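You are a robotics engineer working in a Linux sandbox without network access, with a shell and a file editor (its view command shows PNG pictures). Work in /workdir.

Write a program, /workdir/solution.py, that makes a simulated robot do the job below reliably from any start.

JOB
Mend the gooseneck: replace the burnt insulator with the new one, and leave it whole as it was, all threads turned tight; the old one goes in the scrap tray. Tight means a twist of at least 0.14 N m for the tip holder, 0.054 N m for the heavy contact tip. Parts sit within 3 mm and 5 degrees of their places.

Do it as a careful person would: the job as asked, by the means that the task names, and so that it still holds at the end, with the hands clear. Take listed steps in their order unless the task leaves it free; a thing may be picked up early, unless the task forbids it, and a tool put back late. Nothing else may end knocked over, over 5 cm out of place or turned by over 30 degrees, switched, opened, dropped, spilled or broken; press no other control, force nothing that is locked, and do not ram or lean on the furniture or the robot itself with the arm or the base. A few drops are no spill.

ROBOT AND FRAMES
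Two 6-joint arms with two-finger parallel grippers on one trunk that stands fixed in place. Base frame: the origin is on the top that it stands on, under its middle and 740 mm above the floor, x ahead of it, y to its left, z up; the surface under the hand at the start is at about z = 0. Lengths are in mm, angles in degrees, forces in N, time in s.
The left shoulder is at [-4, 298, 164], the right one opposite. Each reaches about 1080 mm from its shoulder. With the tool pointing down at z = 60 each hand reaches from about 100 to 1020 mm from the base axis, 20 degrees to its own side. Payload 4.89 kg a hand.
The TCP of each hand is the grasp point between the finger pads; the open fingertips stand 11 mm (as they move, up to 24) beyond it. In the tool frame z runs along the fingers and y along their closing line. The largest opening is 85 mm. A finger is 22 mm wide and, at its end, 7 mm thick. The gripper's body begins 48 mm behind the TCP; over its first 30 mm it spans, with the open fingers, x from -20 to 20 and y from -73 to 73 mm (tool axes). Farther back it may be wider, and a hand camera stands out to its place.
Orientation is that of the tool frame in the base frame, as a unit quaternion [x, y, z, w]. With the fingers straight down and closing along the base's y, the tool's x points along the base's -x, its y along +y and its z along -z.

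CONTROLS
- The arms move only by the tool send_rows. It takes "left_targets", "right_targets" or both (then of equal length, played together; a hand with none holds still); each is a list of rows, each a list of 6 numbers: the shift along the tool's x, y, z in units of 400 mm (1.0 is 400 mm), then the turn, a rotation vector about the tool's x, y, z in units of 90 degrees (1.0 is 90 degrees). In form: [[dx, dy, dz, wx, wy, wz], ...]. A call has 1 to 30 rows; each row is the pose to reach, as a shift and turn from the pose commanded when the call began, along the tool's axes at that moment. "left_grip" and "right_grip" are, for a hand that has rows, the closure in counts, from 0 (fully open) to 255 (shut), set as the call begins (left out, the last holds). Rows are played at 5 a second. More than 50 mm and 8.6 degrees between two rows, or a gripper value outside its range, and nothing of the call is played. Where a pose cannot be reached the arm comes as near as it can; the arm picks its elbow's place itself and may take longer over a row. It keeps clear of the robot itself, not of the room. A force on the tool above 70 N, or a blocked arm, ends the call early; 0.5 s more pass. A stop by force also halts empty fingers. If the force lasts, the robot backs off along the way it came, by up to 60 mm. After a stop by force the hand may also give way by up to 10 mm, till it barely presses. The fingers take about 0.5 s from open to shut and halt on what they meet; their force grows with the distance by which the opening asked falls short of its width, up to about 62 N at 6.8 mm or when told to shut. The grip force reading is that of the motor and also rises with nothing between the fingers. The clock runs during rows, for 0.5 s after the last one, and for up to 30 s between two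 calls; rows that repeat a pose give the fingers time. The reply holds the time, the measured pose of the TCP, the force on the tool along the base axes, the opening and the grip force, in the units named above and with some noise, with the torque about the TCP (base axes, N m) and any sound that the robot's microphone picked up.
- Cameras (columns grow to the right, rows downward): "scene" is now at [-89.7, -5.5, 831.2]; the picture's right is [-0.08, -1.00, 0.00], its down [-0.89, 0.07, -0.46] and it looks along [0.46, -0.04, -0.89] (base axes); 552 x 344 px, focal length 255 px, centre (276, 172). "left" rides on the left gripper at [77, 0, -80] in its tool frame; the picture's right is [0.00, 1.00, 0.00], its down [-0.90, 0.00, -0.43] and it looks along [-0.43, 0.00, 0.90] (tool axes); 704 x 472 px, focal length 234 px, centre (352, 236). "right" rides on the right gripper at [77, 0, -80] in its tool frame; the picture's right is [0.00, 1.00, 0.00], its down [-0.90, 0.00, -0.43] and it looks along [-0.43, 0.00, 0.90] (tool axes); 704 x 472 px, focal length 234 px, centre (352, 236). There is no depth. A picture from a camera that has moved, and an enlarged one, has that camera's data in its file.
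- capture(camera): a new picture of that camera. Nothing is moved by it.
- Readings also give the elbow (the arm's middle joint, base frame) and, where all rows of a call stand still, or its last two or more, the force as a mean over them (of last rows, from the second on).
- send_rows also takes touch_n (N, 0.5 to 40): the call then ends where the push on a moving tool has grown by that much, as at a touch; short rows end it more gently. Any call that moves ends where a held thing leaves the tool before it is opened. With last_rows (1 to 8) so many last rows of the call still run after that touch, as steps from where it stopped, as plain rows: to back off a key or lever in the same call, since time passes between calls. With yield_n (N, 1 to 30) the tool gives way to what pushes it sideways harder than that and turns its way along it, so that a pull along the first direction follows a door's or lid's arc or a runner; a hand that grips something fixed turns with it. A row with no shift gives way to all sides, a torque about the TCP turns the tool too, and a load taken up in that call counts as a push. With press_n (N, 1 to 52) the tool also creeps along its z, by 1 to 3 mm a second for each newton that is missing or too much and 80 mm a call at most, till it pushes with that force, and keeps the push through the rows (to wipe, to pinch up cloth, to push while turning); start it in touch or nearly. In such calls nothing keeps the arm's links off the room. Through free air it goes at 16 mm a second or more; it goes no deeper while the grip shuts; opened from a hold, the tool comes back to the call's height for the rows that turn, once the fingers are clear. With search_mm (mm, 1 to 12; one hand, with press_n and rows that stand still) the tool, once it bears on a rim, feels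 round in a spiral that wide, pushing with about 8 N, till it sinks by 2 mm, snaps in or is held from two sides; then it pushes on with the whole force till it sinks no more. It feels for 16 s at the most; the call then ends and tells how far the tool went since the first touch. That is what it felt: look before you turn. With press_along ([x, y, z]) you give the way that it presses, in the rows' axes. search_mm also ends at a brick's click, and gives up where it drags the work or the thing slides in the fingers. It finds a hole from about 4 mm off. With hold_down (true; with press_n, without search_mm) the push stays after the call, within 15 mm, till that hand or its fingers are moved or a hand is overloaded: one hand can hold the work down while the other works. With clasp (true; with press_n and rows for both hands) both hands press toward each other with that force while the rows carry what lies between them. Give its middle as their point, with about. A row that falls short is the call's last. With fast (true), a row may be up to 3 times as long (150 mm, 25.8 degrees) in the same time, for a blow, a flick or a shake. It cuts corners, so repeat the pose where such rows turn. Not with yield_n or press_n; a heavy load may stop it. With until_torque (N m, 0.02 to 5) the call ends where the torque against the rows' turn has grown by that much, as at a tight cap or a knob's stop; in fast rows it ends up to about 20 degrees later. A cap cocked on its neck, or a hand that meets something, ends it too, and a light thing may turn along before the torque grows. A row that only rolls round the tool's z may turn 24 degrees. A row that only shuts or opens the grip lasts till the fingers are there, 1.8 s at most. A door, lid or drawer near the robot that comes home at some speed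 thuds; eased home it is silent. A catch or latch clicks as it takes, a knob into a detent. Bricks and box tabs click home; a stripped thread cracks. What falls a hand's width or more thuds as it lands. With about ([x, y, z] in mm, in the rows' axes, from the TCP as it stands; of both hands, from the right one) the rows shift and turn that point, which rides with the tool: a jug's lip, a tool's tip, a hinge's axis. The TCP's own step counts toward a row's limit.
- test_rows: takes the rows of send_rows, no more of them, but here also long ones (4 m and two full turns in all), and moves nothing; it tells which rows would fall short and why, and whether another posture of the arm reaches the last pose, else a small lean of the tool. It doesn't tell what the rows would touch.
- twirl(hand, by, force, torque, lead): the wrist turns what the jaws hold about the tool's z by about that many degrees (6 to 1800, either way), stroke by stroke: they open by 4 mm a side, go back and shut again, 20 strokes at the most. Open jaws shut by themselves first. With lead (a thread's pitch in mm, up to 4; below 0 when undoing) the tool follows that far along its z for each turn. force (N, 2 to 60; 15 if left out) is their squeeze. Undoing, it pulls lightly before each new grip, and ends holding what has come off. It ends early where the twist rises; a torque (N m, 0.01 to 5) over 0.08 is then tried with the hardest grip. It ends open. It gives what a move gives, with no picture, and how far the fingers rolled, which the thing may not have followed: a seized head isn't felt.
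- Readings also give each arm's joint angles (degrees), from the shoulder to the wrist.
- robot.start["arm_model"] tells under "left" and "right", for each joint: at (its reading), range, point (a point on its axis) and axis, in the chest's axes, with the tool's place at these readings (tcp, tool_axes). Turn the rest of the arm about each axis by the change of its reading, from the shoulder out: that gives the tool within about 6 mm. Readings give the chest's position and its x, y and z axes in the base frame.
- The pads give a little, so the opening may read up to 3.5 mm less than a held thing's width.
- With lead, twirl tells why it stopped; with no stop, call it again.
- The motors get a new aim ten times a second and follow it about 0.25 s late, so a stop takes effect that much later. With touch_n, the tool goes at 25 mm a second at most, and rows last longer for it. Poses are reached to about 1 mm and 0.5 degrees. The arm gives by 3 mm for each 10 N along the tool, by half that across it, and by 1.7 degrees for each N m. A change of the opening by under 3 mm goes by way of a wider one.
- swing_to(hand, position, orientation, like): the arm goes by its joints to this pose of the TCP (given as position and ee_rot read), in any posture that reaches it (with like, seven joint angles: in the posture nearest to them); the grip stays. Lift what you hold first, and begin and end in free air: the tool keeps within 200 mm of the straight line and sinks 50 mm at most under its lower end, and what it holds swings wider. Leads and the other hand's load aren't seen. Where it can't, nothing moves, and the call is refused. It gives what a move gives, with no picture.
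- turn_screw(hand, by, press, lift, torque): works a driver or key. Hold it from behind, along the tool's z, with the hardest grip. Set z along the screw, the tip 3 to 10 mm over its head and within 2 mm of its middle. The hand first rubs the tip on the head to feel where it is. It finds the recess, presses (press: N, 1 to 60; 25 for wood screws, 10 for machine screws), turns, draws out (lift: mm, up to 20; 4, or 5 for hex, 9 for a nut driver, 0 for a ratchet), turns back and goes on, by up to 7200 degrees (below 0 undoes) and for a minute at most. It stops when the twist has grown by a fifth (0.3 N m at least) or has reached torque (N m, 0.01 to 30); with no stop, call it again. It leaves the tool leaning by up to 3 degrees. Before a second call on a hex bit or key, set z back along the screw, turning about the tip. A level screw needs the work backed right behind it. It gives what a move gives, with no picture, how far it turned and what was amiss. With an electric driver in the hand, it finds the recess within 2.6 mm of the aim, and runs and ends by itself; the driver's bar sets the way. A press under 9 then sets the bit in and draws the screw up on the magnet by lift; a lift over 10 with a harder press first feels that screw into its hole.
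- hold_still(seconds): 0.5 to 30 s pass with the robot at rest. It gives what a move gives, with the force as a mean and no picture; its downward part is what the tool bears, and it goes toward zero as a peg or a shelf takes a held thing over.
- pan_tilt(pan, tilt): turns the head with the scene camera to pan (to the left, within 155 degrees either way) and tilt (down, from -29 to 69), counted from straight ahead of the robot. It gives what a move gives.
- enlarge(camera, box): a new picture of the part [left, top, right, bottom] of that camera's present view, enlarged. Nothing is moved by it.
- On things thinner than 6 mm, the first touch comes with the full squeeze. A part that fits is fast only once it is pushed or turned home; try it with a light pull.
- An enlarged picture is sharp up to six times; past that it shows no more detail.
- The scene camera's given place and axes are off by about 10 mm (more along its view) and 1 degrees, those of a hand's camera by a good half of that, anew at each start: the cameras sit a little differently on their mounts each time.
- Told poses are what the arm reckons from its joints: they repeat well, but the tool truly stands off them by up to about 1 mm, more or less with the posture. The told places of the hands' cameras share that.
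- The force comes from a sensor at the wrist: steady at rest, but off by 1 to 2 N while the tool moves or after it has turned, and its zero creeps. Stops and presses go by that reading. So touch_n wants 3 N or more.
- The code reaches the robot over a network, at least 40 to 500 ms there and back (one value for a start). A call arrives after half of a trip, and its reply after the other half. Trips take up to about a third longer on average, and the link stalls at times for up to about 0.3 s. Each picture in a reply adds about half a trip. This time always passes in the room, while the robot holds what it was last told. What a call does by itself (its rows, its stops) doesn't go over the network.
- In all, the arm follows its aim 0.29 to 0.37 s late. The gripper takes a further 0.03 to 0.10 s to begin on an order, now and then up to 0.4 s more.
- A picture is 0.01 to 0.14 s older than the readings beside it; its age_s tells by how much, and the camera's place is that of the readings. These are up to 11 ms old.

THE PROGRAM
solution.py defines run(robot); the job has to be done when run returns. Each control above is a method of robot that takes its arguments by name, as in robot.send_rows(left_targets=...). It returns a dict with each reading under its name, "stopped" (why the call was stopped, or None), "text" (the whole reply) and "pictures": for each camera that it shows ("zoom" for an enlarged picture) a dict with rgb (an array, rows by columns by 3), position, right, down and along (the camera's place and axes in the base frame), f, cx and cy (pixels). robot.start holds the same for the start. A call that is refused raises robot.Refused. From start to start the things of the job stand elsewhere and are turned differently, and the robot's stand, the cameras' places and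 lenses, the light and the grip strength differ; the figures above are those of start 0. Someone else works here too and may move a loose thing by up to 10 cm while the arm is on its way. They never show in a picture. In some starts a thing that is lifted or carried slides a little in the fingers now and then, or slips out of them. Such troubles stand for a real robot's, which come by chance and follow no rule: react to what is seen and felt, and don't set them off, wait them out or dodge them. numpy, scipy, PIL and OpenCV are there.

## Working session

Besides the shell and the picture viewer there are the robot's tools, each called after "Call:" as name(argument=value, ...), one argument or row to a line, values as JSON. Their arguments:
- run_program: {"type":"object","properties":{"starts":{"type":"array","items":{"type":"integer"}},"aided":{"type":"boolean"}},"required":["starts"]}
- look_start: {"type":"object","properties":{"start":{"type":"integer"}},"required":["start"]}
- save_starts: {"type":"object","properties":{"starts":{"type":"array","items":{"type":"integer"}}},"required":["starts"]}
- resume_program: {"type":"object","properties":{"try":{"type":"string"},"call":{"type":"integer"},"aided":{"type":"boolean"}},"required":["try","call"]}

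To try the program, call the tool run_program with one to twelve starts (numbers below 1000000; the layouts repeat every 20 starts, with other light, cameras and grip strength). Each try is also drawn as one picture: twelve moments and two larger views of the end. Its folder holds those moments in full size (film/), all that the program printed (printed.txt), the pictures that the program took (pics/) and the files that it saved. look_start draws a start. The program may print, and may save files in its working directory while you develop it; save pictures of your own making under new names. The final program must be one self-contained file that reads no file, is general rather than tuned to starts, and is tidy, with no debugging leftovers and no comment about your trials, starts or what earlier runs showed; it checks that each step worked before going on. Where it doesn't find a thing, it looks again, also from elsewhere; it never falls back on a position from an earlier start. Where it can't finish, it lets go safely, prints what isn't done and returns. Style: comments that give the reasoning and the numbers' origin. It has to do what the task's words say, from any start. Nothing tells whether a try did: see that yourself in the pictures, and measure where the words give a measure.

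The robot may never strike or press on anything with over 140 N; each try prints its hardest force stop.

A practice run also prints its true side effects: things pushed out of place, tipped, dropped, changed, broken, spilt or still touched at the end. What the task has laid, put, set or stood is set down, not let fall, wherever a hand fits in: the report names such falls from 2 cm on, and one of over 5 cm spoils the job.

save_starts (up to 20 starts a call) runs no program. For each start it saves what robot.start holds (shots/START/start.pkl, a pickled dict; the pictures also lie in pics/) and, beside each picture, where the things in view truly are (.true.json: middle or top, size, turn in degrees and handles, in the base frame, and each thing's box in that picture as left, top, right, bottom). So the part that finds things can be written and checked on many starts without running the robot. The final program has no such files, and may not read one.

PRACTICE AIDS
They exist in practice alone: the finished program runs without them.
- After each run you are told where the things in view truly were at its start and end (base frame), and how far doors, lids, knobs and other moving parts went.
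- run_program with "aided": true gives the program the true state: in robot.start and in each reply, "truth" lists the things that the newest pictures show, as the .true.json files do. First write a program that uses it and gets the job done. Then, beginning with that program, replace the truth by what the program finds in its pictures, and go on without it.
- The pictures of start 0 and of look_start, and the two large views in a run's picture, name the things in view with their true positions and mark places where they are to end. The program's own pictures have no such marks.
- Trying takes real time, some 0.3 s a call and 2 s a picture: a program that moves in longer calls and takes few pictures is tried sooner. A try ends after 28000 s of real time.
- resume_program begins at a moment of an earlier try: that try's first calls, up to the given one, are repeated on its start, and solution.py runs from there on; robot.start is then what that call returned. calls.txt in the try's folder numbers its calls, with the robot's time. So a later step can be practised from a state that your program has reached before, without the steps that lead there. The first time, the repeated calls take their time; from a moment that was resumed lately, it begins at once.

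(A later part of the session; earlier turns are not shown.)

Call:
run_program(
  starts=[1,2,3,4,5,12,14,17],
  aided=true,
)

```text
start 1: the program crashed; ended at 135 s after 100 calls; force stops 0; side effects: neck ring is still touched; picture: runs/012_start1/film.png
truly, at the start (base frame, mm): new insulator middle [234.0, -246.0, 29.0], turned 125.0 degrees; nozzle seat ring middle [300.0, -50.0, 101.0], turned -90.0 degrees; heavy contact tip middle [300.0, -50.0, 159.0], turned -90.0 degrees; long nozzle middle [300.0, -50.0, 142.0], turned -90.0 degrees; neck scrap top [300.0, 90.0, 4.0], turned -90.0 degrees; leaflet middle [584.0, -34.0, 133.0], turned -82.0 degrees; scrap tray middle [300.0, 90.0, 13.0], turned -90.0 degrees
truly, at the end (base frame, mm): new insulator middle [234.0, -246.0, 29.0], turned 125.0 degrees; nozzle seat ring middle [300.0, -50.0, 101.0], turned -90.0 degrees; gas diffuser middle [307.0, -170.0, 23.0], turned -90.0 degrees; tip holder middle [227.0, -170.0, 30.0], turned 30.0 degrees; heavy contact tip middle [227.0, -170.0, 56.0], turned 30.0 degrees; long nozzle middle [347.0, -240.0, 49.0], turned -90.0 degrees; burnt insulator middle [300.0, -50.0, 101.0], turned -90.0 degrees; neck scrap top [300.0, 90.0, 4.0], turned -90.0 degrees; scrap tray middle [300.0, 90.0, 13.0], turned -90.0 degrees; parts board middle [287.0, -205.0, 7.0], turned -90.0 degrees; leaflet middle [584.0, -34.0, 133.0], turned -82.0 degrees; rubber spacer middle [445.0, 245.0, 6.0], turned -90.0 degrees; knurled nut middle [500.0, 245.0, 8.0], turned -90.0 degrees; fan guard middle [315.0, 325.0, 9.0], turned -90.0 degrees; rubber spacer middle [445.0, 300.0, 6.0], turned -90.0 degrees; rubber spacer middle [445.0, 410.0, 6.0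], turned -90.0 degrees
   fine 2 [ 0.1  0.3 -0.6]
  ! 23.7 pop None [299.7 -49.6 169.5]
nozzle lifted t 26.4 off [ 0.4  0.  -0.7] tilt 0 w 27.9 65.8 
nozzle low t 30.7 off [-0.1  0.  -0.7] tilt 0 w 27.9 65.9 
   fine 0 [0.  0.3 0.1]
diffuser lifted t 46.1 off [-0.3  0.   0.7] tilt 0 w 20.1 65.7 
diffuser low t 50.2 off [-0.4 -0.3  0.3] tilt 0 w 20.1 65.4 
   fine 0 [ 0.1 -0.3  0.2]
strokes 5
holder lifted t 119.2 off [ 0.3  0.  -0.3] tilt 0 w 17.7 65.8 
holder low t 123.3 off [0.1 0.5 0.1] tilt 0 w 17.7 65.5 
   fine 0 [-0.1  0.  -0.2]
Traceback (most recent call last):
  File "solution.py", line 103, in run
    try: job(robot)
         ~~~^^^^^^^
  File "solution.py", line 181, in job
    take('ring'); put('ring',slots[3],13)
                             ~~~~~^^^
IndexError: list index out of range

start 2: the program crashed; ended at 128 s after 92 calls; force stops 0; side effects: neck holder is still touched; picture: runs/012_start2/film.png
truly, at the start (base frame, mm): new insulator middle [262.0, -64.0, 26.0], turned -1.0 degrees; nozzle seat ring middle [250.0, -100.0, 101.0], turned -90.0 degrees; long nozzle middle [250.0, -100.0, 142.0], turned -90.0 degrees; burnt insulator middle [250.0, -100.0, 101.0], turned -90.0 degrees; neck scrap top [250.0, 40.0, 4.0], turned -90.0 degrees; leaflet middle [493.0, -140.0, 133.0], turned -92.0 degrees; parts board middle [275.0, -250.0, 7.0], turned -90.0 degrees
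truly, at the end (base frame, mm): new insulator middle [262.0, -64.0, 26.0], turned -1.0 degrees; nozzle seat ring middle [250.0, -100.0, 101.0], turned -90.0 degrees; gas diffuser middle [295.0, -215.0, 23.0], turned -90.0 degrees; tip holder middle [255.0, -285.0, 32.0], turned 30.0 degrees; heavy contact tip middle [255.0, -285.0, 57.0], turned 30.0 degrees; long nozzle middle [335.0, -285.0, 49.0], turned -90.0 degrees; burnt insulator middle [250.0, -100.0, 101.0], turned -90.0 degrees; neck scrap top [250.0, 40.0, 4.0], turned -90.0 degrees; parts board middle [275.0, -250.0, 7.0], turned -90.0 degrees; leaflet middle [493.0, -140.0, 133.0], turned -92.0 degrees; scrap tray middle [250.0, 40.0, 13.0], turned -90.0 degrees; thermo sensor middle [440.0, 425.0, 18.0], turned -90.0 degrees; rubber spacer middle [395.0, 360.0, 6.0], turned -90.0 degrees; knurled nut middle [450.0, 360.0, 8.0], turned -90.0 degrees; rubber spacer middle [395.0, 305.0, 6.0], turned -90.0 degrees; square oil cooler middle [275.0, 540.0, 69.0], turned -90.0 degrees
 0 w 28.0 56.0 
   fine 0 [0.2 0.  0.3]
diffuser lifted t 44.7 off [0.1 0.1 0.9] tilt 0 w 20.0 55.8 
diffuser low t 48.9 off [-0.4 -0.3  0.2] tilt 0 w 20.0 56.0 
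   fine 0 [ 0.1  0.3 -0.2]
strokes 5
holder lifted t 120.1 off [-0.5  0.2 -0. ] tilt 0 w 17.6 55.2 
holder low t 124.8 off [-0.6 -0.5  0.7] tilt 0 w 17.6 56.2 
Traceback (most recent call last):
  File "solution.py", line 103, in run
    try: job(robot)
         ~~~^^^^^^^
  File "solution.py", line 180, in job
    print('strokes',k+1); A.move(A.p+8*Z,step=3); roll(A,-120); put('holder',slots[2],13)
                                                                ~~~^^^^^^^^^^^^^^^^^^^^^^
  File "solution.py", line 147, in put
    A.move([xy[0],xy[1],z0+P[k][3]+15]); inhand(k,'low'); A.move(A.p-Z*25,step=2,touch_n=3); A.grip(cnt(P[k][2]+18)); up()
                                                          ~~~~~~^^^^^^^^^^^^^^^^^^^^^^^^^^^
  File "solution.py", line 42, in move
    s.rows(poses[i:i+20],grip,**kw)
    ~~~~~~^^^^^^^^^^^^^^^^^^^^^^^^^
  File "solution.py", line 27, in rows
    if any('out of reach' in k for k in s.last) or (st and ('blocked' in st or 'its limit' in st)): raise RuntimeError(s.last['text'])
                                                                                                    ^^^^^^^^^^^^^^^^^^^^^^^^^^^^^^^^^^
RuntimeError: time: 127.5
left_position: [350.1, 399.4, 400.4]
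left_ee_rot: [0.0, 1.0, 0.0, 0.0]
left_contact_force: [-1.2, -0.2, 0.4]
left_moment: [0.02, -0.19, 0.0]
left_gripper_width: 85.2
left_gripper_force: 0.1
left_joint angles: [-23.4, -30.7, 0.0, 103.9, 73.2, 90.0, -23.3]
left_elbow: [-137.1, 326.9, 529.0]
right_position: [254.4, -284.7, 41.3]
right_ee_rot: [0.001, 1.0, -0.002, 0.0]
right_contact_force: [0.1, -0.5, 0.0]
right_moment: [0.07, 0.02, 0.02]
right_gripper_width: 17.6
right_gripper_force: 55.7
right_joint angles: [0.6, -28.4, 0.0, 158.9, 130.5, 90.2, 0.6]
right_elbow: [-141.8, -415.0, 538.1]
right hand out of reach, approached as far as the arm can: row 9 (row 9: the arm would meet the robot's body; short by 4.0 mm and 0.0 degrees)
right joints allow a turn about the tool's z of: [170.0, -170.0]
chest position: [-0.0, 0.1, 163.9]
chest axes: [[1.0, 0.0, 0.0], [0.0, 1.0, 0.0], [0.0, 0.0, 1.0]]
head pan, tilt: [-15.6, 65.7]

start 3: the program ran to its end; ended at 276 s after 196 calls; force stops 0; side effects: neck holder is still touched; picture: runs/012_start3/film.png
truly, at the start (base frame, mm): new insulator middle [244.0, -8.0, 16.0], turned 122.0 degrees; nozzle seat ring middle [300.0, -50.0, 101.0], turned -90.0 degrees; long nozzle middle [300.0, -50.0, 142.0], turned -90.0 degrees; burnt insulator middle [300.0, -50.0, 101.0], turned -90.0 degrees; neck scrap top [300.0, 90.0, 4.0], turned -90.0 degrees; leaflet middle [583.0, -94.0, 133.0], turned -82.0 degrees; knurled nut middle [500.0, 245.0, 8.0], turned -90.0 degrees; knurled nut middle [500.0, 300.0, 8.0], turned -90.0 degrees; rubber spacer middle [445.0, 245.0, 6.0], turned -90.0 degrees; rubber spacer middle [445.0, 300.0, 6.0], turned -90.0 degrees; knurled nut middle [500.0, 355.0, 8.0], turned -90.0 degrees; rubber spacer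 middle [445.0, 355.0, 6.0], turned -90.0 degrees; knurled nut middle [500.0, 410.0, 8.0], turned -90.0 degrees; rubber spacer middle [445.0, 410.0, 6.0], turned -90.0 degrees
truly, at the end (base frame, mm): new insulator middle [300.0, -50.0, 101.0], turned 159.0 degrees; nozzle seat ring middle [300.0, -50.0, 101.0], turned -90.0 degrees; gas diffuser middle [345.0, -166.0, 23.0], turned -90.0 degrees; tip holder middle [302.0, -50.0, 143.0], turned 150.0 degrees; heavy contact tip middle [301.0, -50.0, 169.0], turned 150.0 degrees; burnt insulator middle [299.0, 90.0, 20.0], turned -90.0 degrees; neck scrap top [300.0, 90.0, 4.0], turned -90.0 degrees; scrap tray middle [300.0, 90.0, 13.0], turned -90.0 degrees; parts board middle [325.0, -200.0, 7.0], turned -90.0 degrees; leaflet middle [583.0, -94.0, 133.0], turned -82.0 degrees; rubber spacer middle [445.0, 245.0, 6.0], turned -90.0 degrees; knurled nut middle [500.0, 245.0, 8.0], turned -90.0 degrees; fan guard middle [315.0, 325.0, 9.0], turned -90.0 degrees; rubber spacer middle [445.0, 300.0, 6.0], turned -90.0 degrees; rubber spacer middle [445.0, 410.0, 6.0], turned -90.0 degrees; rubber spacer middle [445.0, 355.0, 6.0], turned -90.0 degrees
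   fine 2 [-0.4 -0.8  0.2]
  ! 28.0 pop None [300.2 -49.9 169.5]
nozzle lifted t 31.0 off [-0.4  0.2  0.5] tilt 0 w 27.9 63.0 
nozzle low t 36.1 off [-0.1 -0.8  0.1] tilt 0 w 27.9 62.5 
   fine 1 [-0.2 -0.2  0.5]
diffuser lifted t 53.6 off [-0.2  0.3  0.7] tilt 0 w 20.1 62.7 
diffuser low t 58.5 off [-0.4 -0.6  0.3] tilt 0 w 20.1 62.9 
   fine 0 [ 0.  -0.4 -0.3]
strokes 5
holder lifted t 135.9 off [-1.2 -0.4 -0.7] tilt 0 w 17.7 63.4 
holder low t 141.2 off [-1.4  0.1 -0.9] tilt 0 w 17.7 62.3 
   fine 1 [ 0.4  0.1 -0.8]
ring lifted t 160.1 off [ 0.8 -0.  -1.1] tilt 0 w 30.9 62.8 
ring low t 165.0 off [ 0.8 -0.3 -1.2] tilt 0 w 30.9 63.2 
   fine 0 [ 0.  -0.2 -0.7]
burnt lifted t 181.8 off [-0.5  0.5 -0.3] tilt 0 w 20.7 62.4 
burnt low t 186.4 off [0.5 0.7 0.4] tilt 0 w 20.7 63.3 
   fine 2 [0.6 0.5 0.2]
new gripped t 209.5 off [-0.1  0.8  0.2] tilt 0 w 20.4 62.6 
   fine 0 [-0.4 -0.2 -0.1]
new above t 216.4 off [-0.4  0.3 -0.1] tilt 0 w 20.4 62.6 
new short by 0.09999999999999432
new on t 221.0 off [-0.   0.3  0.1] tilt 0 w 20.4 62.8 
   fine 2 [-0.1  0.5 -0.7]
ring gripped t 237.1 off [-0.5 -0.6 -0.8] tilt 0 w 30.9 62.6 
   fine 2 [-0.4 -0.2  0.2]
ring above t 246.1 off [-0.4  0.3 -0.8] tilt 0 w 30.9 62.8 
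ring short by -0.7000000000000028
ring on t 250.2 off [-0.3  0.2 -0.7] tilt 0 w 30.9 62.4 
   fine 0 [ 0.1 -0.3 -0.2]
holder gripped t 264.5 off [ 0.1 -0.7 -0.1] tilt 0 w 17.7 63.4 
   fine 1 [ 0.  -0.4 -0.1]
holder above t 274.0 off [ 1.  -0.6 -0.1] tilt 0 w 17.7 63.0 
holder short by 9.0
holder on t 276.0 off [ 1.6 -1.3  0. ] tilt 0 w 17.7 62.7 
ABORT stuck

start 4: the program crashed; ended at 158 s after 102 calls; force stops 0; side effects: neck holder is still touched; picture: runs/012_start4/film.png
truly, at the start (base frame, mm): new insulator middle [147.0, -195.0, 16.0], turned -27.0 degrees; nozzle seat ring middle [250.0, -150.0, 101.0], turned -90.0 degrees; heavy contact tip middle [250.0, -150.0, 159.0], turned -90.0 degrees; long nozzle middle [250.0, -150.0, 142.0], turned -90.0 degrees; burnt insulator middle [250.0, -150.0, 101.0], turned -90.0 degrees; neck scrap top [250.0, -10.0, 4.0], turned -90.0 degrees; leaflet middle [502.0, -114.0, 133.0], turned -90.0 degrees; knurled nut middle [450.0, 145.0, 8.0], turned -90.0 degrees
truly, at the end (base frame, mm): new insulator middle [147.0, -195.0, 16.0], turned -27.0 degrees; nozzle seat ring middle [250.0, -150.0, 101.0], turned -90.0 degrees; gas diffuser middle [295.0, -266.0, 23.0], turned -90.0 degrees; tip holder middle [254.0, -336.0, 108.0], turned -90.0 degrees; heavy contact tip middle [254.0, -336.0, 134.0], turned -90.0 degrees; long nozzle middle [335.0, -336.0, 49.0], turned -90.0 degrees; burnt insulator middle [250.0, -150.0, 101.0], turned -90.0 degrees; neck scrap top [250.0, -10.0, 4.0], turned -90.0 degrees; parts board middle [275.0, -300.0, 7.0], turned -90.0 degrees; leaflet middle [502.0, -114.0, 133.0], turned -90.0 degrees; scrap tray middle [250.0, -10.0, 13.0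], turned -90.0 degrees; square oil cooler middle [275.0, 490.0, 69.0], turned -90.0 degrees; thermo sensor middle [440.0, 375.0, 18.0], turned -90.0 degrees; leaflet middle [581.0, 490.0, 133.0], turned -90.0 degrees; rubber spacer middle [395.0, 310.0, 6.0], turned -90.0 degrees; knurled nut middle [450.0, 310.0, 8.0], turned -90.0 degrees
ozzle lifted t 33.7 off [-0.6 -0.1  0.2] tilt 0 w 28.1 65.2 
nozzle low t 38.8 off [ 0.4 -0.4 -0.5] tilt 0 w 28.1 65.2 
   fine 0 [ 0.  -0.1 -0.1]
diffuser lifted t 55.7 off [-0.2 -0.6 -0. ] tilt 0 w 20.1 65.3 
diffuser low t 60.7 off [-0.1 -0.6 -0.4] tilt 0 w 20.1 65.5 
   fine 2 [-0.1  0.5 -0.1]
strokes 6
holder lifted t 152.8 off [0.4 0.  0.2] tilt 0 w 17.5 65.3 
Traceback (most recent call last):
  File "solution.py", line 103, in run
    try: job(robot)
         ~~~^^^^^^^
  File "solution.py", line 180, in job
    print('strokes',k+1); A.move(A.p+8*Z,step=3); roll(A,-120); put('holder',slots[2],13)
                                                                ~~~^^^^^^^^^^^^^^^^^^^^^^
  File "solution.py", line 147, in put
    A.move([xy[0],xy[1],z0+P[k][3]+15]); inhand(k,'low'); A.move(A.p-Z*25,step=2,touch_n=3); A.grip(cnt(P[k][2]+18)); up()
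    ~~~~~~^^^^^^^^^^^^^^^^^^^^^^^^^^^^^
  File "solution.py", line 42, in move
    s.rows(poses[i:i+20],grip,**kw)
    ~~~~~~^^^^^^^^^^^^^^^^^^^^^^^^^
  File "solution.py", line 27, in rows
    if any('out of reach' in k for k in s.last) or (st and ('blocked' in st or 'its limit' in st)): raise RuntimeError(s.last['text'])
                                                                                                    ^^^^^^^^^^^^^^^^^^^^^^^^^^^^^^^^^^
RuntimeError: time: 157.7
left_position: [350.1, 399.6, 400.8]
left_ee_rot: [-0.001, 1.0, 0.0, 0.001]
left_contact_force: [0.0, -0.1, -0.5]
left_moment: [0.03, -0.02, 0.0]
left_gripper_width: 85.1
left_gripper_force: 0.1
left_joint angles: [-23.4, -30.8, 0.0, 103.9, 73.2, 90.0, -23.3]
left_elbow: [-137.1, 326.9, 529.0]
right_position: [255.0, -335.4, 118.0]
right_ee_rot: [-0.002, 1.0, 0.0, 0.0]
right_contact_force: [0.0, 0.2, -1.1]
right_moment: [-0.01, 0.0, 0.0]
right_gripper_width: 17.5
right_gripper_force: 66.0
right_joint angles: [-15.6, -48.4, 0.0, 151.0, 102.7, 90.0, -15.8]
right_elbow: [-244.1, -328.0, 446.1]
right hand out of reach, approached as far as the arm can: row 5 (row 5: the arm would meet the robot's body; short by 12.0 mm and 0.0 degrees)
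right joints allow a turn about the tool's z of: [0.0, -160.0]
chest position: [0.1, 0.0, 163.8]
chest axes: [[1.0, 0.0, 0.0], [0.0, 1.0, 0.0], [0.0, 0.0, 1.0]]
head pan, tilt: [-13.8, 58.6]

start 5: the program ran to its end; ended at 252 s after 194 calls; force stops 0; side effects: neck holder is still touched; picture: runs/012_start5/film.png
truly, at the start (base frame, mm): new insulator middle [303.0, -9.0, 24.0], turned -96.0 degrees; nozzle seat ring middle [300.0, -50.0, 101.0], turned -90.0 degrees; heavy contact tip middle [300.0, -50.0, 159.0], turned -90.0 degrees; long nozzle middle [300.0, -50.0, 142.0], turned -90.0 degrees; burnt insulator middle [300.0, -50.0, 101.0], turned -90.0 degrees; neck scrap top [300.0, 90.0, 4.0], turned -90.0 degrees; leaflet middle [552.0, -163.0, 133.0], turned -92.0 degrees; knurled nut middle [500.0, 245.0, 8.0], turned -90.0 degrees; rubber spacer middle [445.0, 245.0, 6.0], turned -90.0 degrees; knurled nut middle [500.0, 300.0, 8.0], turned -90.0 degrees; parts board middle [325.0, -200.0, 7.0], turned -90.0 degrees; rubber spacer middle [445.0, 300.0, 6.0], turned -90.0 degrees; knurled nut middle [500.0, 355.0, 8.0], turned -90.0 degrees; rubber spacer middle [445.0, 355.0, 6.0], turned -90.0 degrees; knurled nut middle [500.0, 410.0, 8.0], turned -90.0 degrees
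truly, at the end (base frame, mm): new insulator middle [300.0, -50.0, 101.0], turned -2.0 degrees; nozzle seat ring middle [301.0, -49.0, 101.0], turned -90.0 degrees; gas diffuser middle [345.0, -165.0, 23.0], turned -90.0 degrees; tip holder middle [299.0, -49.0, 143.0], turned 30.0 degrees; heavy contact tip middle [299.0, -49.0, 169.0], turned 30.0 degrees; burnt insulator middle [299.0, 90.0, 20.0], turned -90.0 degrees; neck scrap top [300.0, 90.0, 4.0], turned -90.0 degrees; scrap tray middle [300.0, 90.0, 13.0], turned -90.0 degrees; parts board middle [325.0, -200.0, 7.0], turned -90.0 degrees; leaflet middle [552.0, -163.0, 133.0], turned -92.0 degrees; rubber spacer middle [445.0, 245.0, 6.0], turned -90.0 degrees; knurled nut middle [500.0, 245.0, 8.0], turned -90.0 degrees; fan guard middle [315.0, 325.0, 9.0], turned -90.0 degrees; rubber spacer middle [445.0, 410.0, 6.0], turned -90.0 degrees; rubber spacer middle [445.0, 300.0, 6.0], turned -90.0 degrees; rubber spacer middle [445.0, 355.0, 6.0], turned -90.0 degrees
   fine 0 [ 0.1 -0.1  0.4]
  ! 22.3 pop None [300.  -50.  170.2]
nozzle lifted t 25.1 off [0.4 0.4 0.1] tilt 0 w 28.0 56.7 
nozzle low t 29.5 off [-0.4  0.2 -0. ] tilt 0 w 28.0 56.0 
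   fine 0 [-0.1 -0.1  0.2]
diffuser lifted t 44.9 off [-0.3  0.2  0.7] tilt 0 w 20.0 56.1 
diffuser low t 49.1 off [-0.1 -0.4  0.9] tilt 0 w 20.0 57.1 
   fine 0 [-0.1  0.3  0.1]
strokes 6
holder lifted t 130.3 off [-0.2  0.1  0.3] tilt 0 w 17.6 56.4 
holder low t 135.1 off [ 0.3 -0.3  1. ] tilt 1 w 17.6 57.4 
   fine 2 [ 0.  -0.1  0.3]
ring lifted t 154.2 off [-0.5  0.3  0.6] tilt 0 w 30.8 56.3 
ring low t 158.4 off [ 0.  -0.1  0.2] tilt 0 w 30.8 57.1 
   fine 1 [0.4 0.  0.4]
burnt lifted t 174.8 off [0.2 0.1 0.2] tilt 0 w 20.8 56.5 
burnt low t 179.0 off [ 0.6 -0.5  0.4] tilt 0 w 20.8 56.6 
   fine 2 [ 0.2 -0.3 -0.6]
new gripped t 198.8 off [ 0.2 -0.3 -0.4] tilt 0 w 20.8 56.6 
   fine 0 [-0.4 -0.1  0.2]
new above t 205.4 off [0.6 0.  0.2] tilt 0 w 20.8 56.5 
new short by -0.5
new on t 209.8 off [ 0.2 -0.1 -0.5] tilt 0 w 20.8 56.3 
   fine 0 [0. 0. 0.]
ring gripped t 220.2 off [ 0.   0.1 -0.1] tilt 0 w 30.8 57.3 
   fine 0 [-0.2 -0.4  0.2]
ring above t 225.4 off [-0.2  0.3  0.2] tilt 0 w 30.8 56.7 
ring short by -0.20000000000000284
ring on t 229.2 off [-0.7  0.5 -0.2] tilt 0 w 30.8 56.8 
   fine 0 [-0.4  0.2  0. ]
holder gripped t 241.8 off [-0.4 -0.4 -0. ] tilt 1 w 17.6 56.4 
   fine 1 [-0.2  0.   0.1]
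holder above t 250.6 off [-1.3  0.2  0.1] tilt 1 w 17.6 56.5 
holder short by 9.0
holder on t 252.2 off [-1.3  0.8  0. ] tilt 1 w 17.6 56.6 
ABORT stuck

start 12: the program crashed; ended at 119 s after 91 calls; force stops 0; side effects: neck holder is still touched; picture: runs/012_start12/film.png
truly, at the start (base frame, mm): new insulator middle [264.0, -179.0, 13.0], turned -174.0 degrees; long nozzle middle [300.0, -100.0, 142.0], turned -90.0 degrees; neck scrap top [300.0, 40.0, 4.0], turned -90.0 degrees; knurled nut middle [500.0, 195.0, 8.0], turned -90.0 degrees; leaflet middle [607.0, -190.0, 133.0], turned -93.0 degrees; rubber spacer middle [445.0, 195.0, 6.0], turned -90.0 degrees; knurled nut middle [500.0, 250.0, 8.0], turned -90.0 degrees; rubber spacer middle [445.0, 250.0, 6.0], turned -90.0 degrees; knurled nut middle [500.0, 305.0, 8.0], turned -90.0 degrees; rubber spacer middle [445.0, 305.0, 6.0], turned -90.0 degrees; scrap tray middle [300.0, 40.0, 13.0], turned -90.0 degrees; knurled nut middle [500.0, 360.0, 8.0], turned -90.0 degrees
truly, at the end (base frame, mm): new insulator middle [264.0, -179.0, 13.0], turned -174.0 degrees; nozzle seat ring middle [300.0, -100.0, 101.0], turned -90.0 degrees; gas diffuser middle [242.0, -246.0, 23.0], turned -90.0 degrees; tip holder middle [201.0, -316.0, 150.0], turned 30.0 degrees; heavy contact tip middle [201.0, -316.0, 175.0], turned 30.0 degrees; long nozzle middle [282.0, -316.0, 49.0], turned -90.0 degrees; burnt insulator middle [300.0, -100.0, 101.0], turned -90.0 degrees; neck scrap top [300.0, 40.0, 4.0], turned -90.0 degrees; parts board middle [222.0, -281.0, 7.0], turned -88.0 degrees; scrap tray middle [300.0, 40.0, 13.0], turned -90.0 degrees; square oil cooler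 middle [325.0, 540.0, 69.0], turned -90.0 degrees; rubber spacer middle [445.0, 360.0, 6.0], turned -90.0 degrees; thermo sensor middle [490.0, 425.0, 18.0], turned -90.0 degrees; fan guard middle [315.0, 275.0, 9.0], turned -90.0 degrees; rubber spacer middle [445.0, 305.0, 6.0], turned -90.0 degrees; knurled nut middle [500.0, 360.0, 8.0], turned -90.0 degrees
zle lifted t 24.0 off [-0.3  0.4  0.2] tilt 0 w 28.1 51.1 
nozzle low t 28.5 off [0.1 0.3 1.2] tilt 0 w 28.1 50.6 
   fine 0 [-0.2  0.4 -0.4]
diffuser lifted t 42.9 off [ 0.   0.1 -0.5] tilt 0 w 20.0 51.0 
diffuser low t 47.1 off [ 0.1 -0.4  0.1] tilt 0 w 20.0 51.2 
   fine 1 [ 0.  -0.1  0.2]
strokes 5
holder lifted t 114.6 off [ 0.1 -0.7  0.3] tilt 0 w 17.6 50.9 
Traceback (most recent call last):
  File "solution.py", line 103, in run
    try: job(robot)
         ~~~^^^^^^^
  File "solution.py", line 180, in job
    print('strokes',k+1); A.move(A.p+8*Z,step=3); roll(A,-120); put('holder',slots[2],13)
                                                                ~~~^^^^^^^^^^^^^^^^^^^^^^
  File "solution.py", line 147, in put
    A.move([xy[0],xy[1],z0+P[k][3]+15]); inhand(k,'low'); A.move(A.p-Z*25,step=2,touch_n=3); A.grip(cnt(P[k][2]+18)); up()
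    ~~~~~~^^^^^^^^^^^^^^^^^^^^^^^^^^^^^
  File "solution.py", line 42, in move
    s.rows(poses[i:i+20],grip,**kw)
    ~~~~~~^^^^^^^^^^^^^^^^^^^^^^^^^
  File "solution.py", line 27, in rows
    if any('out of reach' in k for k in s.last) or (st and ('blocked' in st or 'its limit' in st)): raise RuntimeError(s.last['text'])
                                                                                                    ^^^^^^^^^^^^^^^^^^^^^^^^^^^^^^^^^^
RuntimeError: time: 118.6
left_position: [350.1, 399.5, 399.9]
left_ee_rot: [0.0, 1.0, 0.0, 0.0]
left_contact_force: [-0.7, -0.3, -0.2]
left_moment: [0.03, -0.12, -0.01]
left_gripper_width: 85.1
left_gripper_force: 0.0
left_joint angles: [-23.4, -30.7, 0.0, 104.0, 73.2, 90.0, -23.4]
left_elbow: [-137.0, 327.1, 529.1]
right_position: [201.1, -316.5, 159.5]
right_ee_rot: [0.001, 1.0, -0.001, 0.001]
right_contact_force: [0.1, -0.1, -0.7]
right_moment: [0.02, 0.02, 0.01]
right_gripper_width: 17.6
right_gripper_force: 50.5
right_joint angles: [-13.6, -62.5, 0.0, 146.5, 84.0, 90.0, -13.5]
right_elbow: [-305.1, -324.9, 359.9]
right hand out of reach, approached as far as the arm can: row 4 (row 4: the arm would meet the robot's body; short by 28.0 mm and 0.0 degrees)
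right joints allow a turn about the tool's z of: [0.0, -10.0]
chest position: [0.2, -0.0, 164.0]
chest axes: [[1.0, 0.0, 0.0], [0.0, 1.0, 0.0], [0.0, 0.0, 1.0]]
head pan, tilt: [-6.5, 61.6]

start 14: the program ran to its end; ended at 396 s after 263 calls; force stops 0; side effects: none; picture: runs/012_start14/film.png
truly, at the start (base frame, mm): new insulator middle [207.0, -143.0, 16.0], turned -32.0 degrees; nozzle seat ring middle [300.0, -50.0, 101.0], turned -90.0 degrees; long nozzle middle [300.0, -50.0, 142.0], turned -90.0 degrees; burnt insulator middle [300.0, -50.0, 101.0], turned -90.0 degrees; neck scrap top [300.0, 90.0, 4.0], turned -90.0 degrees; leaflet middle [615.0, -121.0, 133.0], turned -93.0 degrees; knurled nut middle [500.0, 245.0, 8.0], turned -90.0 degrees; rubber spacer middle [445.0, 245.0, 6.0], turned -90.0 degrees; knurled nut middle [500.0, 300.0, 8.0], turned -90.0 degrees; rubber spacer middle [445.0, 300.0, 6.0], turned -90.0 degrees; knurled nut middle [500.0, 355.0, 8.0], turned -90.0 degrees; parts board middle [325.0, -200.0, 7.0], turned -90.0 degrees; rubber spacer middle [445.0, 355.0, 6.0], turned -90.0 degrees; knurled nut middle [500.0, 410.0, 8.0], turned -90.0 degrees; scrap tray middle [300.0, 90.0, 13.0], turned -90.0 degrees
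truly, at the end (base frame, mm): new insulator middle [300.0, -50.0, 101.0], turned -32.0 degrees; nozzle seat ring middle [301.0, -50.0, 101.0], turned -90.0 degrees; heavy contact tip middle [300.0, -50.0, 159.0], turned 135.0 degrees; long nozzle middle [301.0, -50.0, 142.0], turned -90.0 degrees; burnt insulator middle [300.0, 90.0, 20.0], turned -90.0 degrees; neck scrap top [300.0, 90.0, 4.0], turned -90.0 degrees; parts board middle [325.0, -200.0, 7.0], turned -90.0 degrees; scrap tray middle [300.0, 90.0, 13.0], turned -90.0 degrees; fan guard middle [315.0, 325.0, 9.0], turned -90.0 degrees; leaflet middle [615.0, -121.0, 133.0], turned -93.0 degrees; rubber spacer middle [445.0, 410.0, 6.0], turned -90.0 degrees; rubber spacer middle [445.0, 355.0, 6.0], turned -90.0 degrees; thermo sensor middle [490.0, 475.0, 18.0], turned -90.0 degrees; rubber spacer middle [445.0, 300.0, 6.0], turned -90.0 degrees; knurled nut middle [500.0, 410.0, 8.0], turned -90.0 degrees; knurled nut middle [500.0, 355.0, 8.0], turned -90.0 degrees
4]
diffuser lifted t 53.6 off [-0.4  0.  -0.3] tilt 0 w 20.0 53.1 
diffuser low t 58.6 off [ 0.3 -0.5  0.6] tilt 0 w 20.0 52.3 
   fine 0 [ 0.1  0.4 -0.2]
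strokes 5
holder lifted t 138.1 off [-1.5  0.2  0.8] tilt 0 w 17.6 52.8 
holder low t 143.5 off [0.6 0.1 2.1] tilt 0 w 17.6 52.5 <<<<
   fine 2 [0.5 0.4 1. ]
ring lifted t 164.4 off [0.2 0.  0.7] tilt 0 w 30.8 52.9 
ring low t 169.5 off [ 0.9 -0.4  0.9] tilt 0 w 30.8 52.6 
   fine 0 [0.3 0.  0. ]
burnt lifted t 187.1 off [-0.3  0.1  0. ] tilt 0 w 20.9 52.3 
burnt low t 191.9 off [ 0.  -0.1 -0.1] tilt 0 w 20.9 52.5 
   fine 0 [ 0.1 -0.1  0.4]
new gripped t 211.5 off [0.1 0.2 0.5] tilt 0 w 20.9 53.1 
   fine 0 [0.3 0.1 0.2]
new above t 217.7 off [ 0.3 -0.1  0.2] tilt 0 w 20.9 52.7 
new short by 0.5999999999999943
new on t 222.4 off [ 0.5 -0.4  0.6] tilt 0 w 20.9 52.6 
   fine 1 [ 0.  -0.1 -0.4]
ring gripped t 236.7 off [-0.8  0.1 -0.2] tilt 0 w 30.8 52.2 
   fine 0 [0.3 0.1 0.3]
ring above t 242.8 off [-0.7 -0.1  0.3] tilt 0 w 30.8 52.2 
ring short by -0.09999999999999432
ring on t 246.9 off [-0.6 -0.4 -0.1] tilt 0 w 30.8 52.5 
   fine 2 [ 0.4 -0.3  0.2]
holder gripped t 265.5 off [ 0.2 -0.8  0.3] tilt 0 w 17.6 52.7 
   fine 2 [-0.8  0.2  0.5]
holder above t 277.6 off [0.1 0.3 0.5] tilt 0 w 17.6 53.0 
holder short by 4.300000000000011
holder on t 280.0 off [0.7 0.3 0.3] tilt 0 w 17.6 52.6 
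  ! 323.3 None stopped in row 11 (right hand): the torque grew by the amount asked; the commanded pose is now the measured one [300.  -50.  143.5]
in strokes 4 -12.047798104649852
   fine 2 [ 0.2  0.  -0.5]
diffuser gripped t 343.0 off [ 0.3 -0.  -0.4] tilt 0 w 20.0 52.7 
   fine 0 [0.3 0.2 0. ]
diffuser above t 348.8 off [ 0.3 -0.2  0.5] tilt 0 w 20.0 52.5 
diffuser short by -0.4000000000000057
diffuser on t 354.0 off [ 0.7 -0.1  0.1] tilt 0 w 20.0 53.0 
   fine 2 [ 0.2 -0.1 -0.2]
nozzle gripped t 372.1 off [ 0.1  0.1 -0.1] tilt 0 w 28.1 52.7 
   fine 0 [ 0.2 -0.2  0. ]
nozzle above t 378.1 off [ 0.2  0.2 -0. ] tilt 0 w 28.1 52.1 
nozzle short by 11.099999999999994
nozzle on t 385.0 off [ 0.6 -0.1  0.1] tilt 0 w 28.1 52.7 
  ! 388.3 snap stopped in row 10 (right hand): the force on the tool changed by as much as was asked; the commanded pose now lies on the row's line, as far along as the tool got [300.9 -49.7 150.3]
pushed t 388.3 p [300.9 -49.7 150.3] ypr [ 2.75 -0.11  0.  ] F [ 0.1  0.7 -8.2] M [-0.01 -0.13  0.02] w 28.1 gf 52.1 stopped in row 10 (right hand): the force on the tool changed by as mu ('heard', 'snap')

start 17: the program crashed; ended at 146 s after 95 calls; force stops 0; side effects: neck holder is still touched; picture: runs/012_start17/film.png
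truly, at the start (base frame, mm): new insulator middle [278.0, -139.0, 24.0], turned 51.0 degrees; long nozzle middle [250.0, -100.0, 142.0], turned -90.0 degrees; neck scrap top [250.0, 40.0, 4.0], turned -90.0 degrees; leaflet middle [526.0, -95.0, 133.0], turned -100.0 degrees; knurled nut middle [450.0, 195.0, 8.0], turned -90.0 degrees; knurled nut middle [450.0, 250.0, 8.0], turned -90.0 degrees; rubber spacer middle [395.0, 195.0, 6.0], turned -90.0 degrees; rubber spacer middle [395.0, 250.0, 6.0], turned -90.0 degrees; knurled nut middle [450.0, 305.0, 8.0], turned -90.0 degrees; rubber spacer middle [395.0, 305.0, 6.0], turned -90.0 degrees
truly, at the end (base frame, mm): new insulator middle [278.0, -139.0, 24.0], turned 51.0 degrees; nozzle seat ring middle [250.0, -100.0, 101.0], turned -90.0 degrees; gas diffuser middle [294.0, -216.0, 23.0], turned -90.0 degrees; tip holder middle [255.0, -285.0, 32.0], turned 30.0 degrees; heavy contact tip middle [255.0, -285.0, 58.0], turned 30.0 degrees; long nozzle middle [335.0, -285.0, 49.0], turned -90.0 degrees; burnt insulator middle [250.0, -100.0, 101.0], turned -90.0 degrees; neck scrap top [250.0, 40.0, 4.0], turned -90.0 degrees; parts board middle [275.0, -250.0, 7.0], turned -90.0 degrees; scrap tray middle [250.0, 40.0, 13.0], turned -90.0 degrees; leaflet middle [526.0, -95.0, 133.0], turned -100.0 degrees; thermo sensor middle [440.0, 425.0, 18.0], turned -90.0 degrees; rubber spacer middle [395.0, 360.0, 6.0], turned -90.0 degrees; knurled nut middle [450.0, 360.0, 8.0], turned -90.0 degrees; rubber spacer middle [395.0, 305.0, 6.0], turned -90.0 degrees; square oil cooler middle [275.0, 540.0, 69.0], turned -90.0 degrees
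28.1 63.2 
   fine 0 [ 0.4  0.  -0.7]
diffuser lifted t 52.4 off [-0.1 -0.8 -0.1] tilt 1 w 20.0 63.6 
diffuser low t 57.5 off [ 0.6 -0.3 -0.7] tilt 1 w 20.0 63.6 
   fine 2 [0.2 0.5 0.3]
strokes 5
holder lifted t 137.1 off [-0.3  0.1  0.2] tilt 0 w 17.7 63.8 
holder low t 142.4 off [ 0.3 -0.4  0.5] tilt 0 w 17.7 63.3 
Traceback (most recent call last):
  File "solution.py", line 103, in run
    try: job(robot)
         ~~~^^^^^^^
  File "solution.py", line 180, in job
    print('strokes',k+1); A.move(A.p+8*Z,step=3); roll(A,-120); put('holder',slots[2],13)
                                                                ~~~^^^^^^^^^^^^^^^^^^^^^^
  File "solution.py", line 147, in put
    A.move([xy[0],xy[1],z0+P[k][3]+15]); inhand(k,'low'); A.move(A.p-Z*25,step=2,touch_n=3); A.grip(cnt(P[k][2]+18)); up()
                                                          ~~~~~~^^^^^^^^^^^^^^^^^^^^^^^^^^^
  File "solution.py", line 42, in move
    s.rows(poses[i:i+20],grip,**kw)
    ~~~~~~^^^^^^^^^^^^^^^^^^^^^^^^^
  File "solution.py", line 27, in rows
    if any('out of reach' in k for k in s.last) or (st and ('blocked' in st or 'its limit' in st)): raise RuntimeError(s.last['text'])
                                                                                                    ^^^^^^^^^^^^^^^^^^^^^^^^^^^^^^^^^^
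RuntimeError: time: 145.6
left_position: [350.4, 400.0, 400.1]
left_ee_rot: [-0.002, 1.0, 0.001, 0.0]
left_contact_force: [0.3, -0.1, -0.2]
left_moment: [0.0, 0.05, 0.01]
left_gripper_width: 85.3
left_gripper_force: 0.1
left_joint angles: [-23.4, -30.7, 0.0, 104.0, 73.3, 90.1, -23.2]
left_elbow: [-136.1, 327.2, 529.0]
right_position: [255.1, -284.6, 41.7]
right_ee_rot: [-0.001, 1.0, 0.0, -0.001]
right_contact_force: [0.2, 0.3, -0.6]
right_moment: [-0.05, 0.02, 0.0]
right_gripper_width: 17.7
right_gripper_force: 64.2
right_joint angles: [0.4, -28.4, 0.0, 158.8, 130.3, 90.0, 0.2]
right_elbow: [-142.0, -413.9, 537.9]
right hand out of reach, approached as far as the arm can: row 9 (row 9: the arm would meet the robot's body; short by 4.0 mm and 0.0 degrees)
right joints allow a turn about the tool's z of: [170.0, -170.0]
chest position: [0.1, 0.1, 164.2]
chest axes: [[1.0, 0.0, 0.0], [0.0, 1.0, 0.0], [0.0, 0.0, 1.0]]
head pan, tilt: [0.8, 61.3]
```

```bash
cd /workdir; cat > dev/show.py <<'EOF'
import sys,pickle,numpy as np,cv2
def tile(ims,cols,out,sc=1.0):
    ims=[cv2.resize(i,None,fx=sc,fy=sc,interpolation=cv2.INTER_AREA) for i in ims]
    h=max(i.shape[0] for i in ims);w=max(i.shape[1] for i in ims)
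    M=np.zeros((h*((len(ims)+cols-1)//cols),w*cols,3),np.uint8)
    for k,i in enumerate(ims): M[(k//cols)*h:(k//cols)*h+i.shape[0],(k%cols)*w:(k%cols)*w+i.shape[1]]=i
    cv2.imwrite(out,M[...,::-1])
EOF
python3 - <<'EOF'
import sys; sys.path.insert(0,'dev')
from show import *
L=pickle.load(open('runs/012_start14/log.pkl','rb'))
print([(i,l['tag']) for i,l in enumerate(L)]); print(L[1]['keys'])
pick=[1,2,5,6]+[i for i,l in enumerate(L) if l['tag'] in('hover new','around new','hand new above','hand holder above','hover holder','neck after holder','hand diffuser above','bare')]
tile([L[i]['pic']['rgb'] for i in pick],4,'pics/a.png',0.65)
for s in (1,2,3,4,5,12,14,17):
    L=pickle.load(open(f'runs/012_start{s}/log.pkl','rb'))
    print(s,[np.median(L[i]['pic']['rgb'][:200].reshape(-1,3),0) for i in (0,1,2,3,6)],L[0]['pic']['f'])
EOF
```

```text
[(0, 'survey'), (1, 'survey'), (2, 'survey'), (3, 'cal'), (4, 'cal'), (5, 'cal'), (6, 'cal'), (7, 'cal'), (8, 'cal'), (9, 'neck before nozzle'), (10, 'hand nozzle lifted'), (11, 'over nozzle'), (12, 'hand nozzle low'), (13, 'neck before diffuser'), (14, 'hand diffuser lifted'), (15, 'over diffuser'), (16, 'hand diffuser low'), (17, 'neck before holder'), (18, 'hand holder lifted'), (19, 'over holder'), (20, 'hand holder low'), (21, 'neck before ring'), (22, 'hand ring lifted'), (23, 'over ring'), (24, 'hand ring low'), (25, 'neck before burnt'), (26, 'hand burnt lifted'), (27, 'over burnt'), (28, 'hand burnt low'), (29, 'bare'), (30, 'find new'), (31, 'find new'), (32, 'hover new'), (33, 'around new'), (34, 'hand new gripped'), (35, 'hand new above'), (36, 'hand new on'), (37, 'neck after new'), (38, 'find ring'), (39, 'find ring'), (40, 'hover ring'), (41, 'around ring'), (42, 'hand ring gripped'), (43, 'hand ring above'), (44, 'hand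 ring on'), (45, 'neck after ring'), (46, 'find holder'), (47, 'find holder'), (48, 'hover holder'), (49, 'around holder'), (50, 'hand holder gripped'), (51, 'hand holder above'), (52, 'hand holder on'), (53, 'neck after holder'), (54, 'find diffuser'), (55, 'find diffuser'), (56, 'hover diffuser'), (57, 'around diffuser'), (58, 'hand diffuser gripped'), (59, 'hand diffuser above'), (60, 'hand diffuser on'), (61, 'neck after diffuser'), (62, 'find nozzle'), (63, 'find nozzle'), (64, 'hover nozzle'), (65, 'around nozzle'), (66, 'hand nozzle gripped'), (67, 'hand nozzle above'), (68, 'hand nozzle on'), (69, 'neck after nozzle'), (70, 'end'), (71, 'end'), (72, 'end')]
['stopped', 'text', '2.71 times; it has an f, cx and cy of its own', 'truth', 'pictures']
1 [array([118., 110.,  99.]), array([125., 122., 110.]), array([134., 129., 117.]), array([149., 145., 131.]), array([126., 122., 108.])] 233.5
2 [array([111., 106.,  98.]), array([145., 143., 134.]), array([175., 169., 159.]), array([160., 157., 147.]), array([146., 144., 133.])] 233.5
3 [array([158., 138., 114.]), array([177., 162., 135.]), array([225., 203., 172.]), array([205., 187., 157.]), array([162., 146., 118.])] 233.5
4 [array([106.,  93.,  80.]), array([131., 118., 103.]), array([147., 134., 116.]), array([143., 131., 114.]), array([128., 117., 100.])] 233.5
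5 [array([99., 87., 76.]), array([143., 131., 115.]), array([161., 147., 130.]), array([153., 141., 123.]), array([113., 103.,  90.])] 233.5
12 [array([106., 106., 100.]), array([126., 128., 121.]), array([150., 151., 145.]), array([138., 140., 133.]), array([117., 119., 112.])] 233.5
14 [array([134., 119., 102.]), array([148., 135., 116.]), array([157., 142., 123.]), array([161., 148., 127.]), array([137., 124., 105.])] 233.5
17 [array([103., 100.,  93.]), array([115., 115., 108.]), array([140., 138., 130.]), array([137., 137., 127.]), array([116., 116., 107.])] 233.5
```

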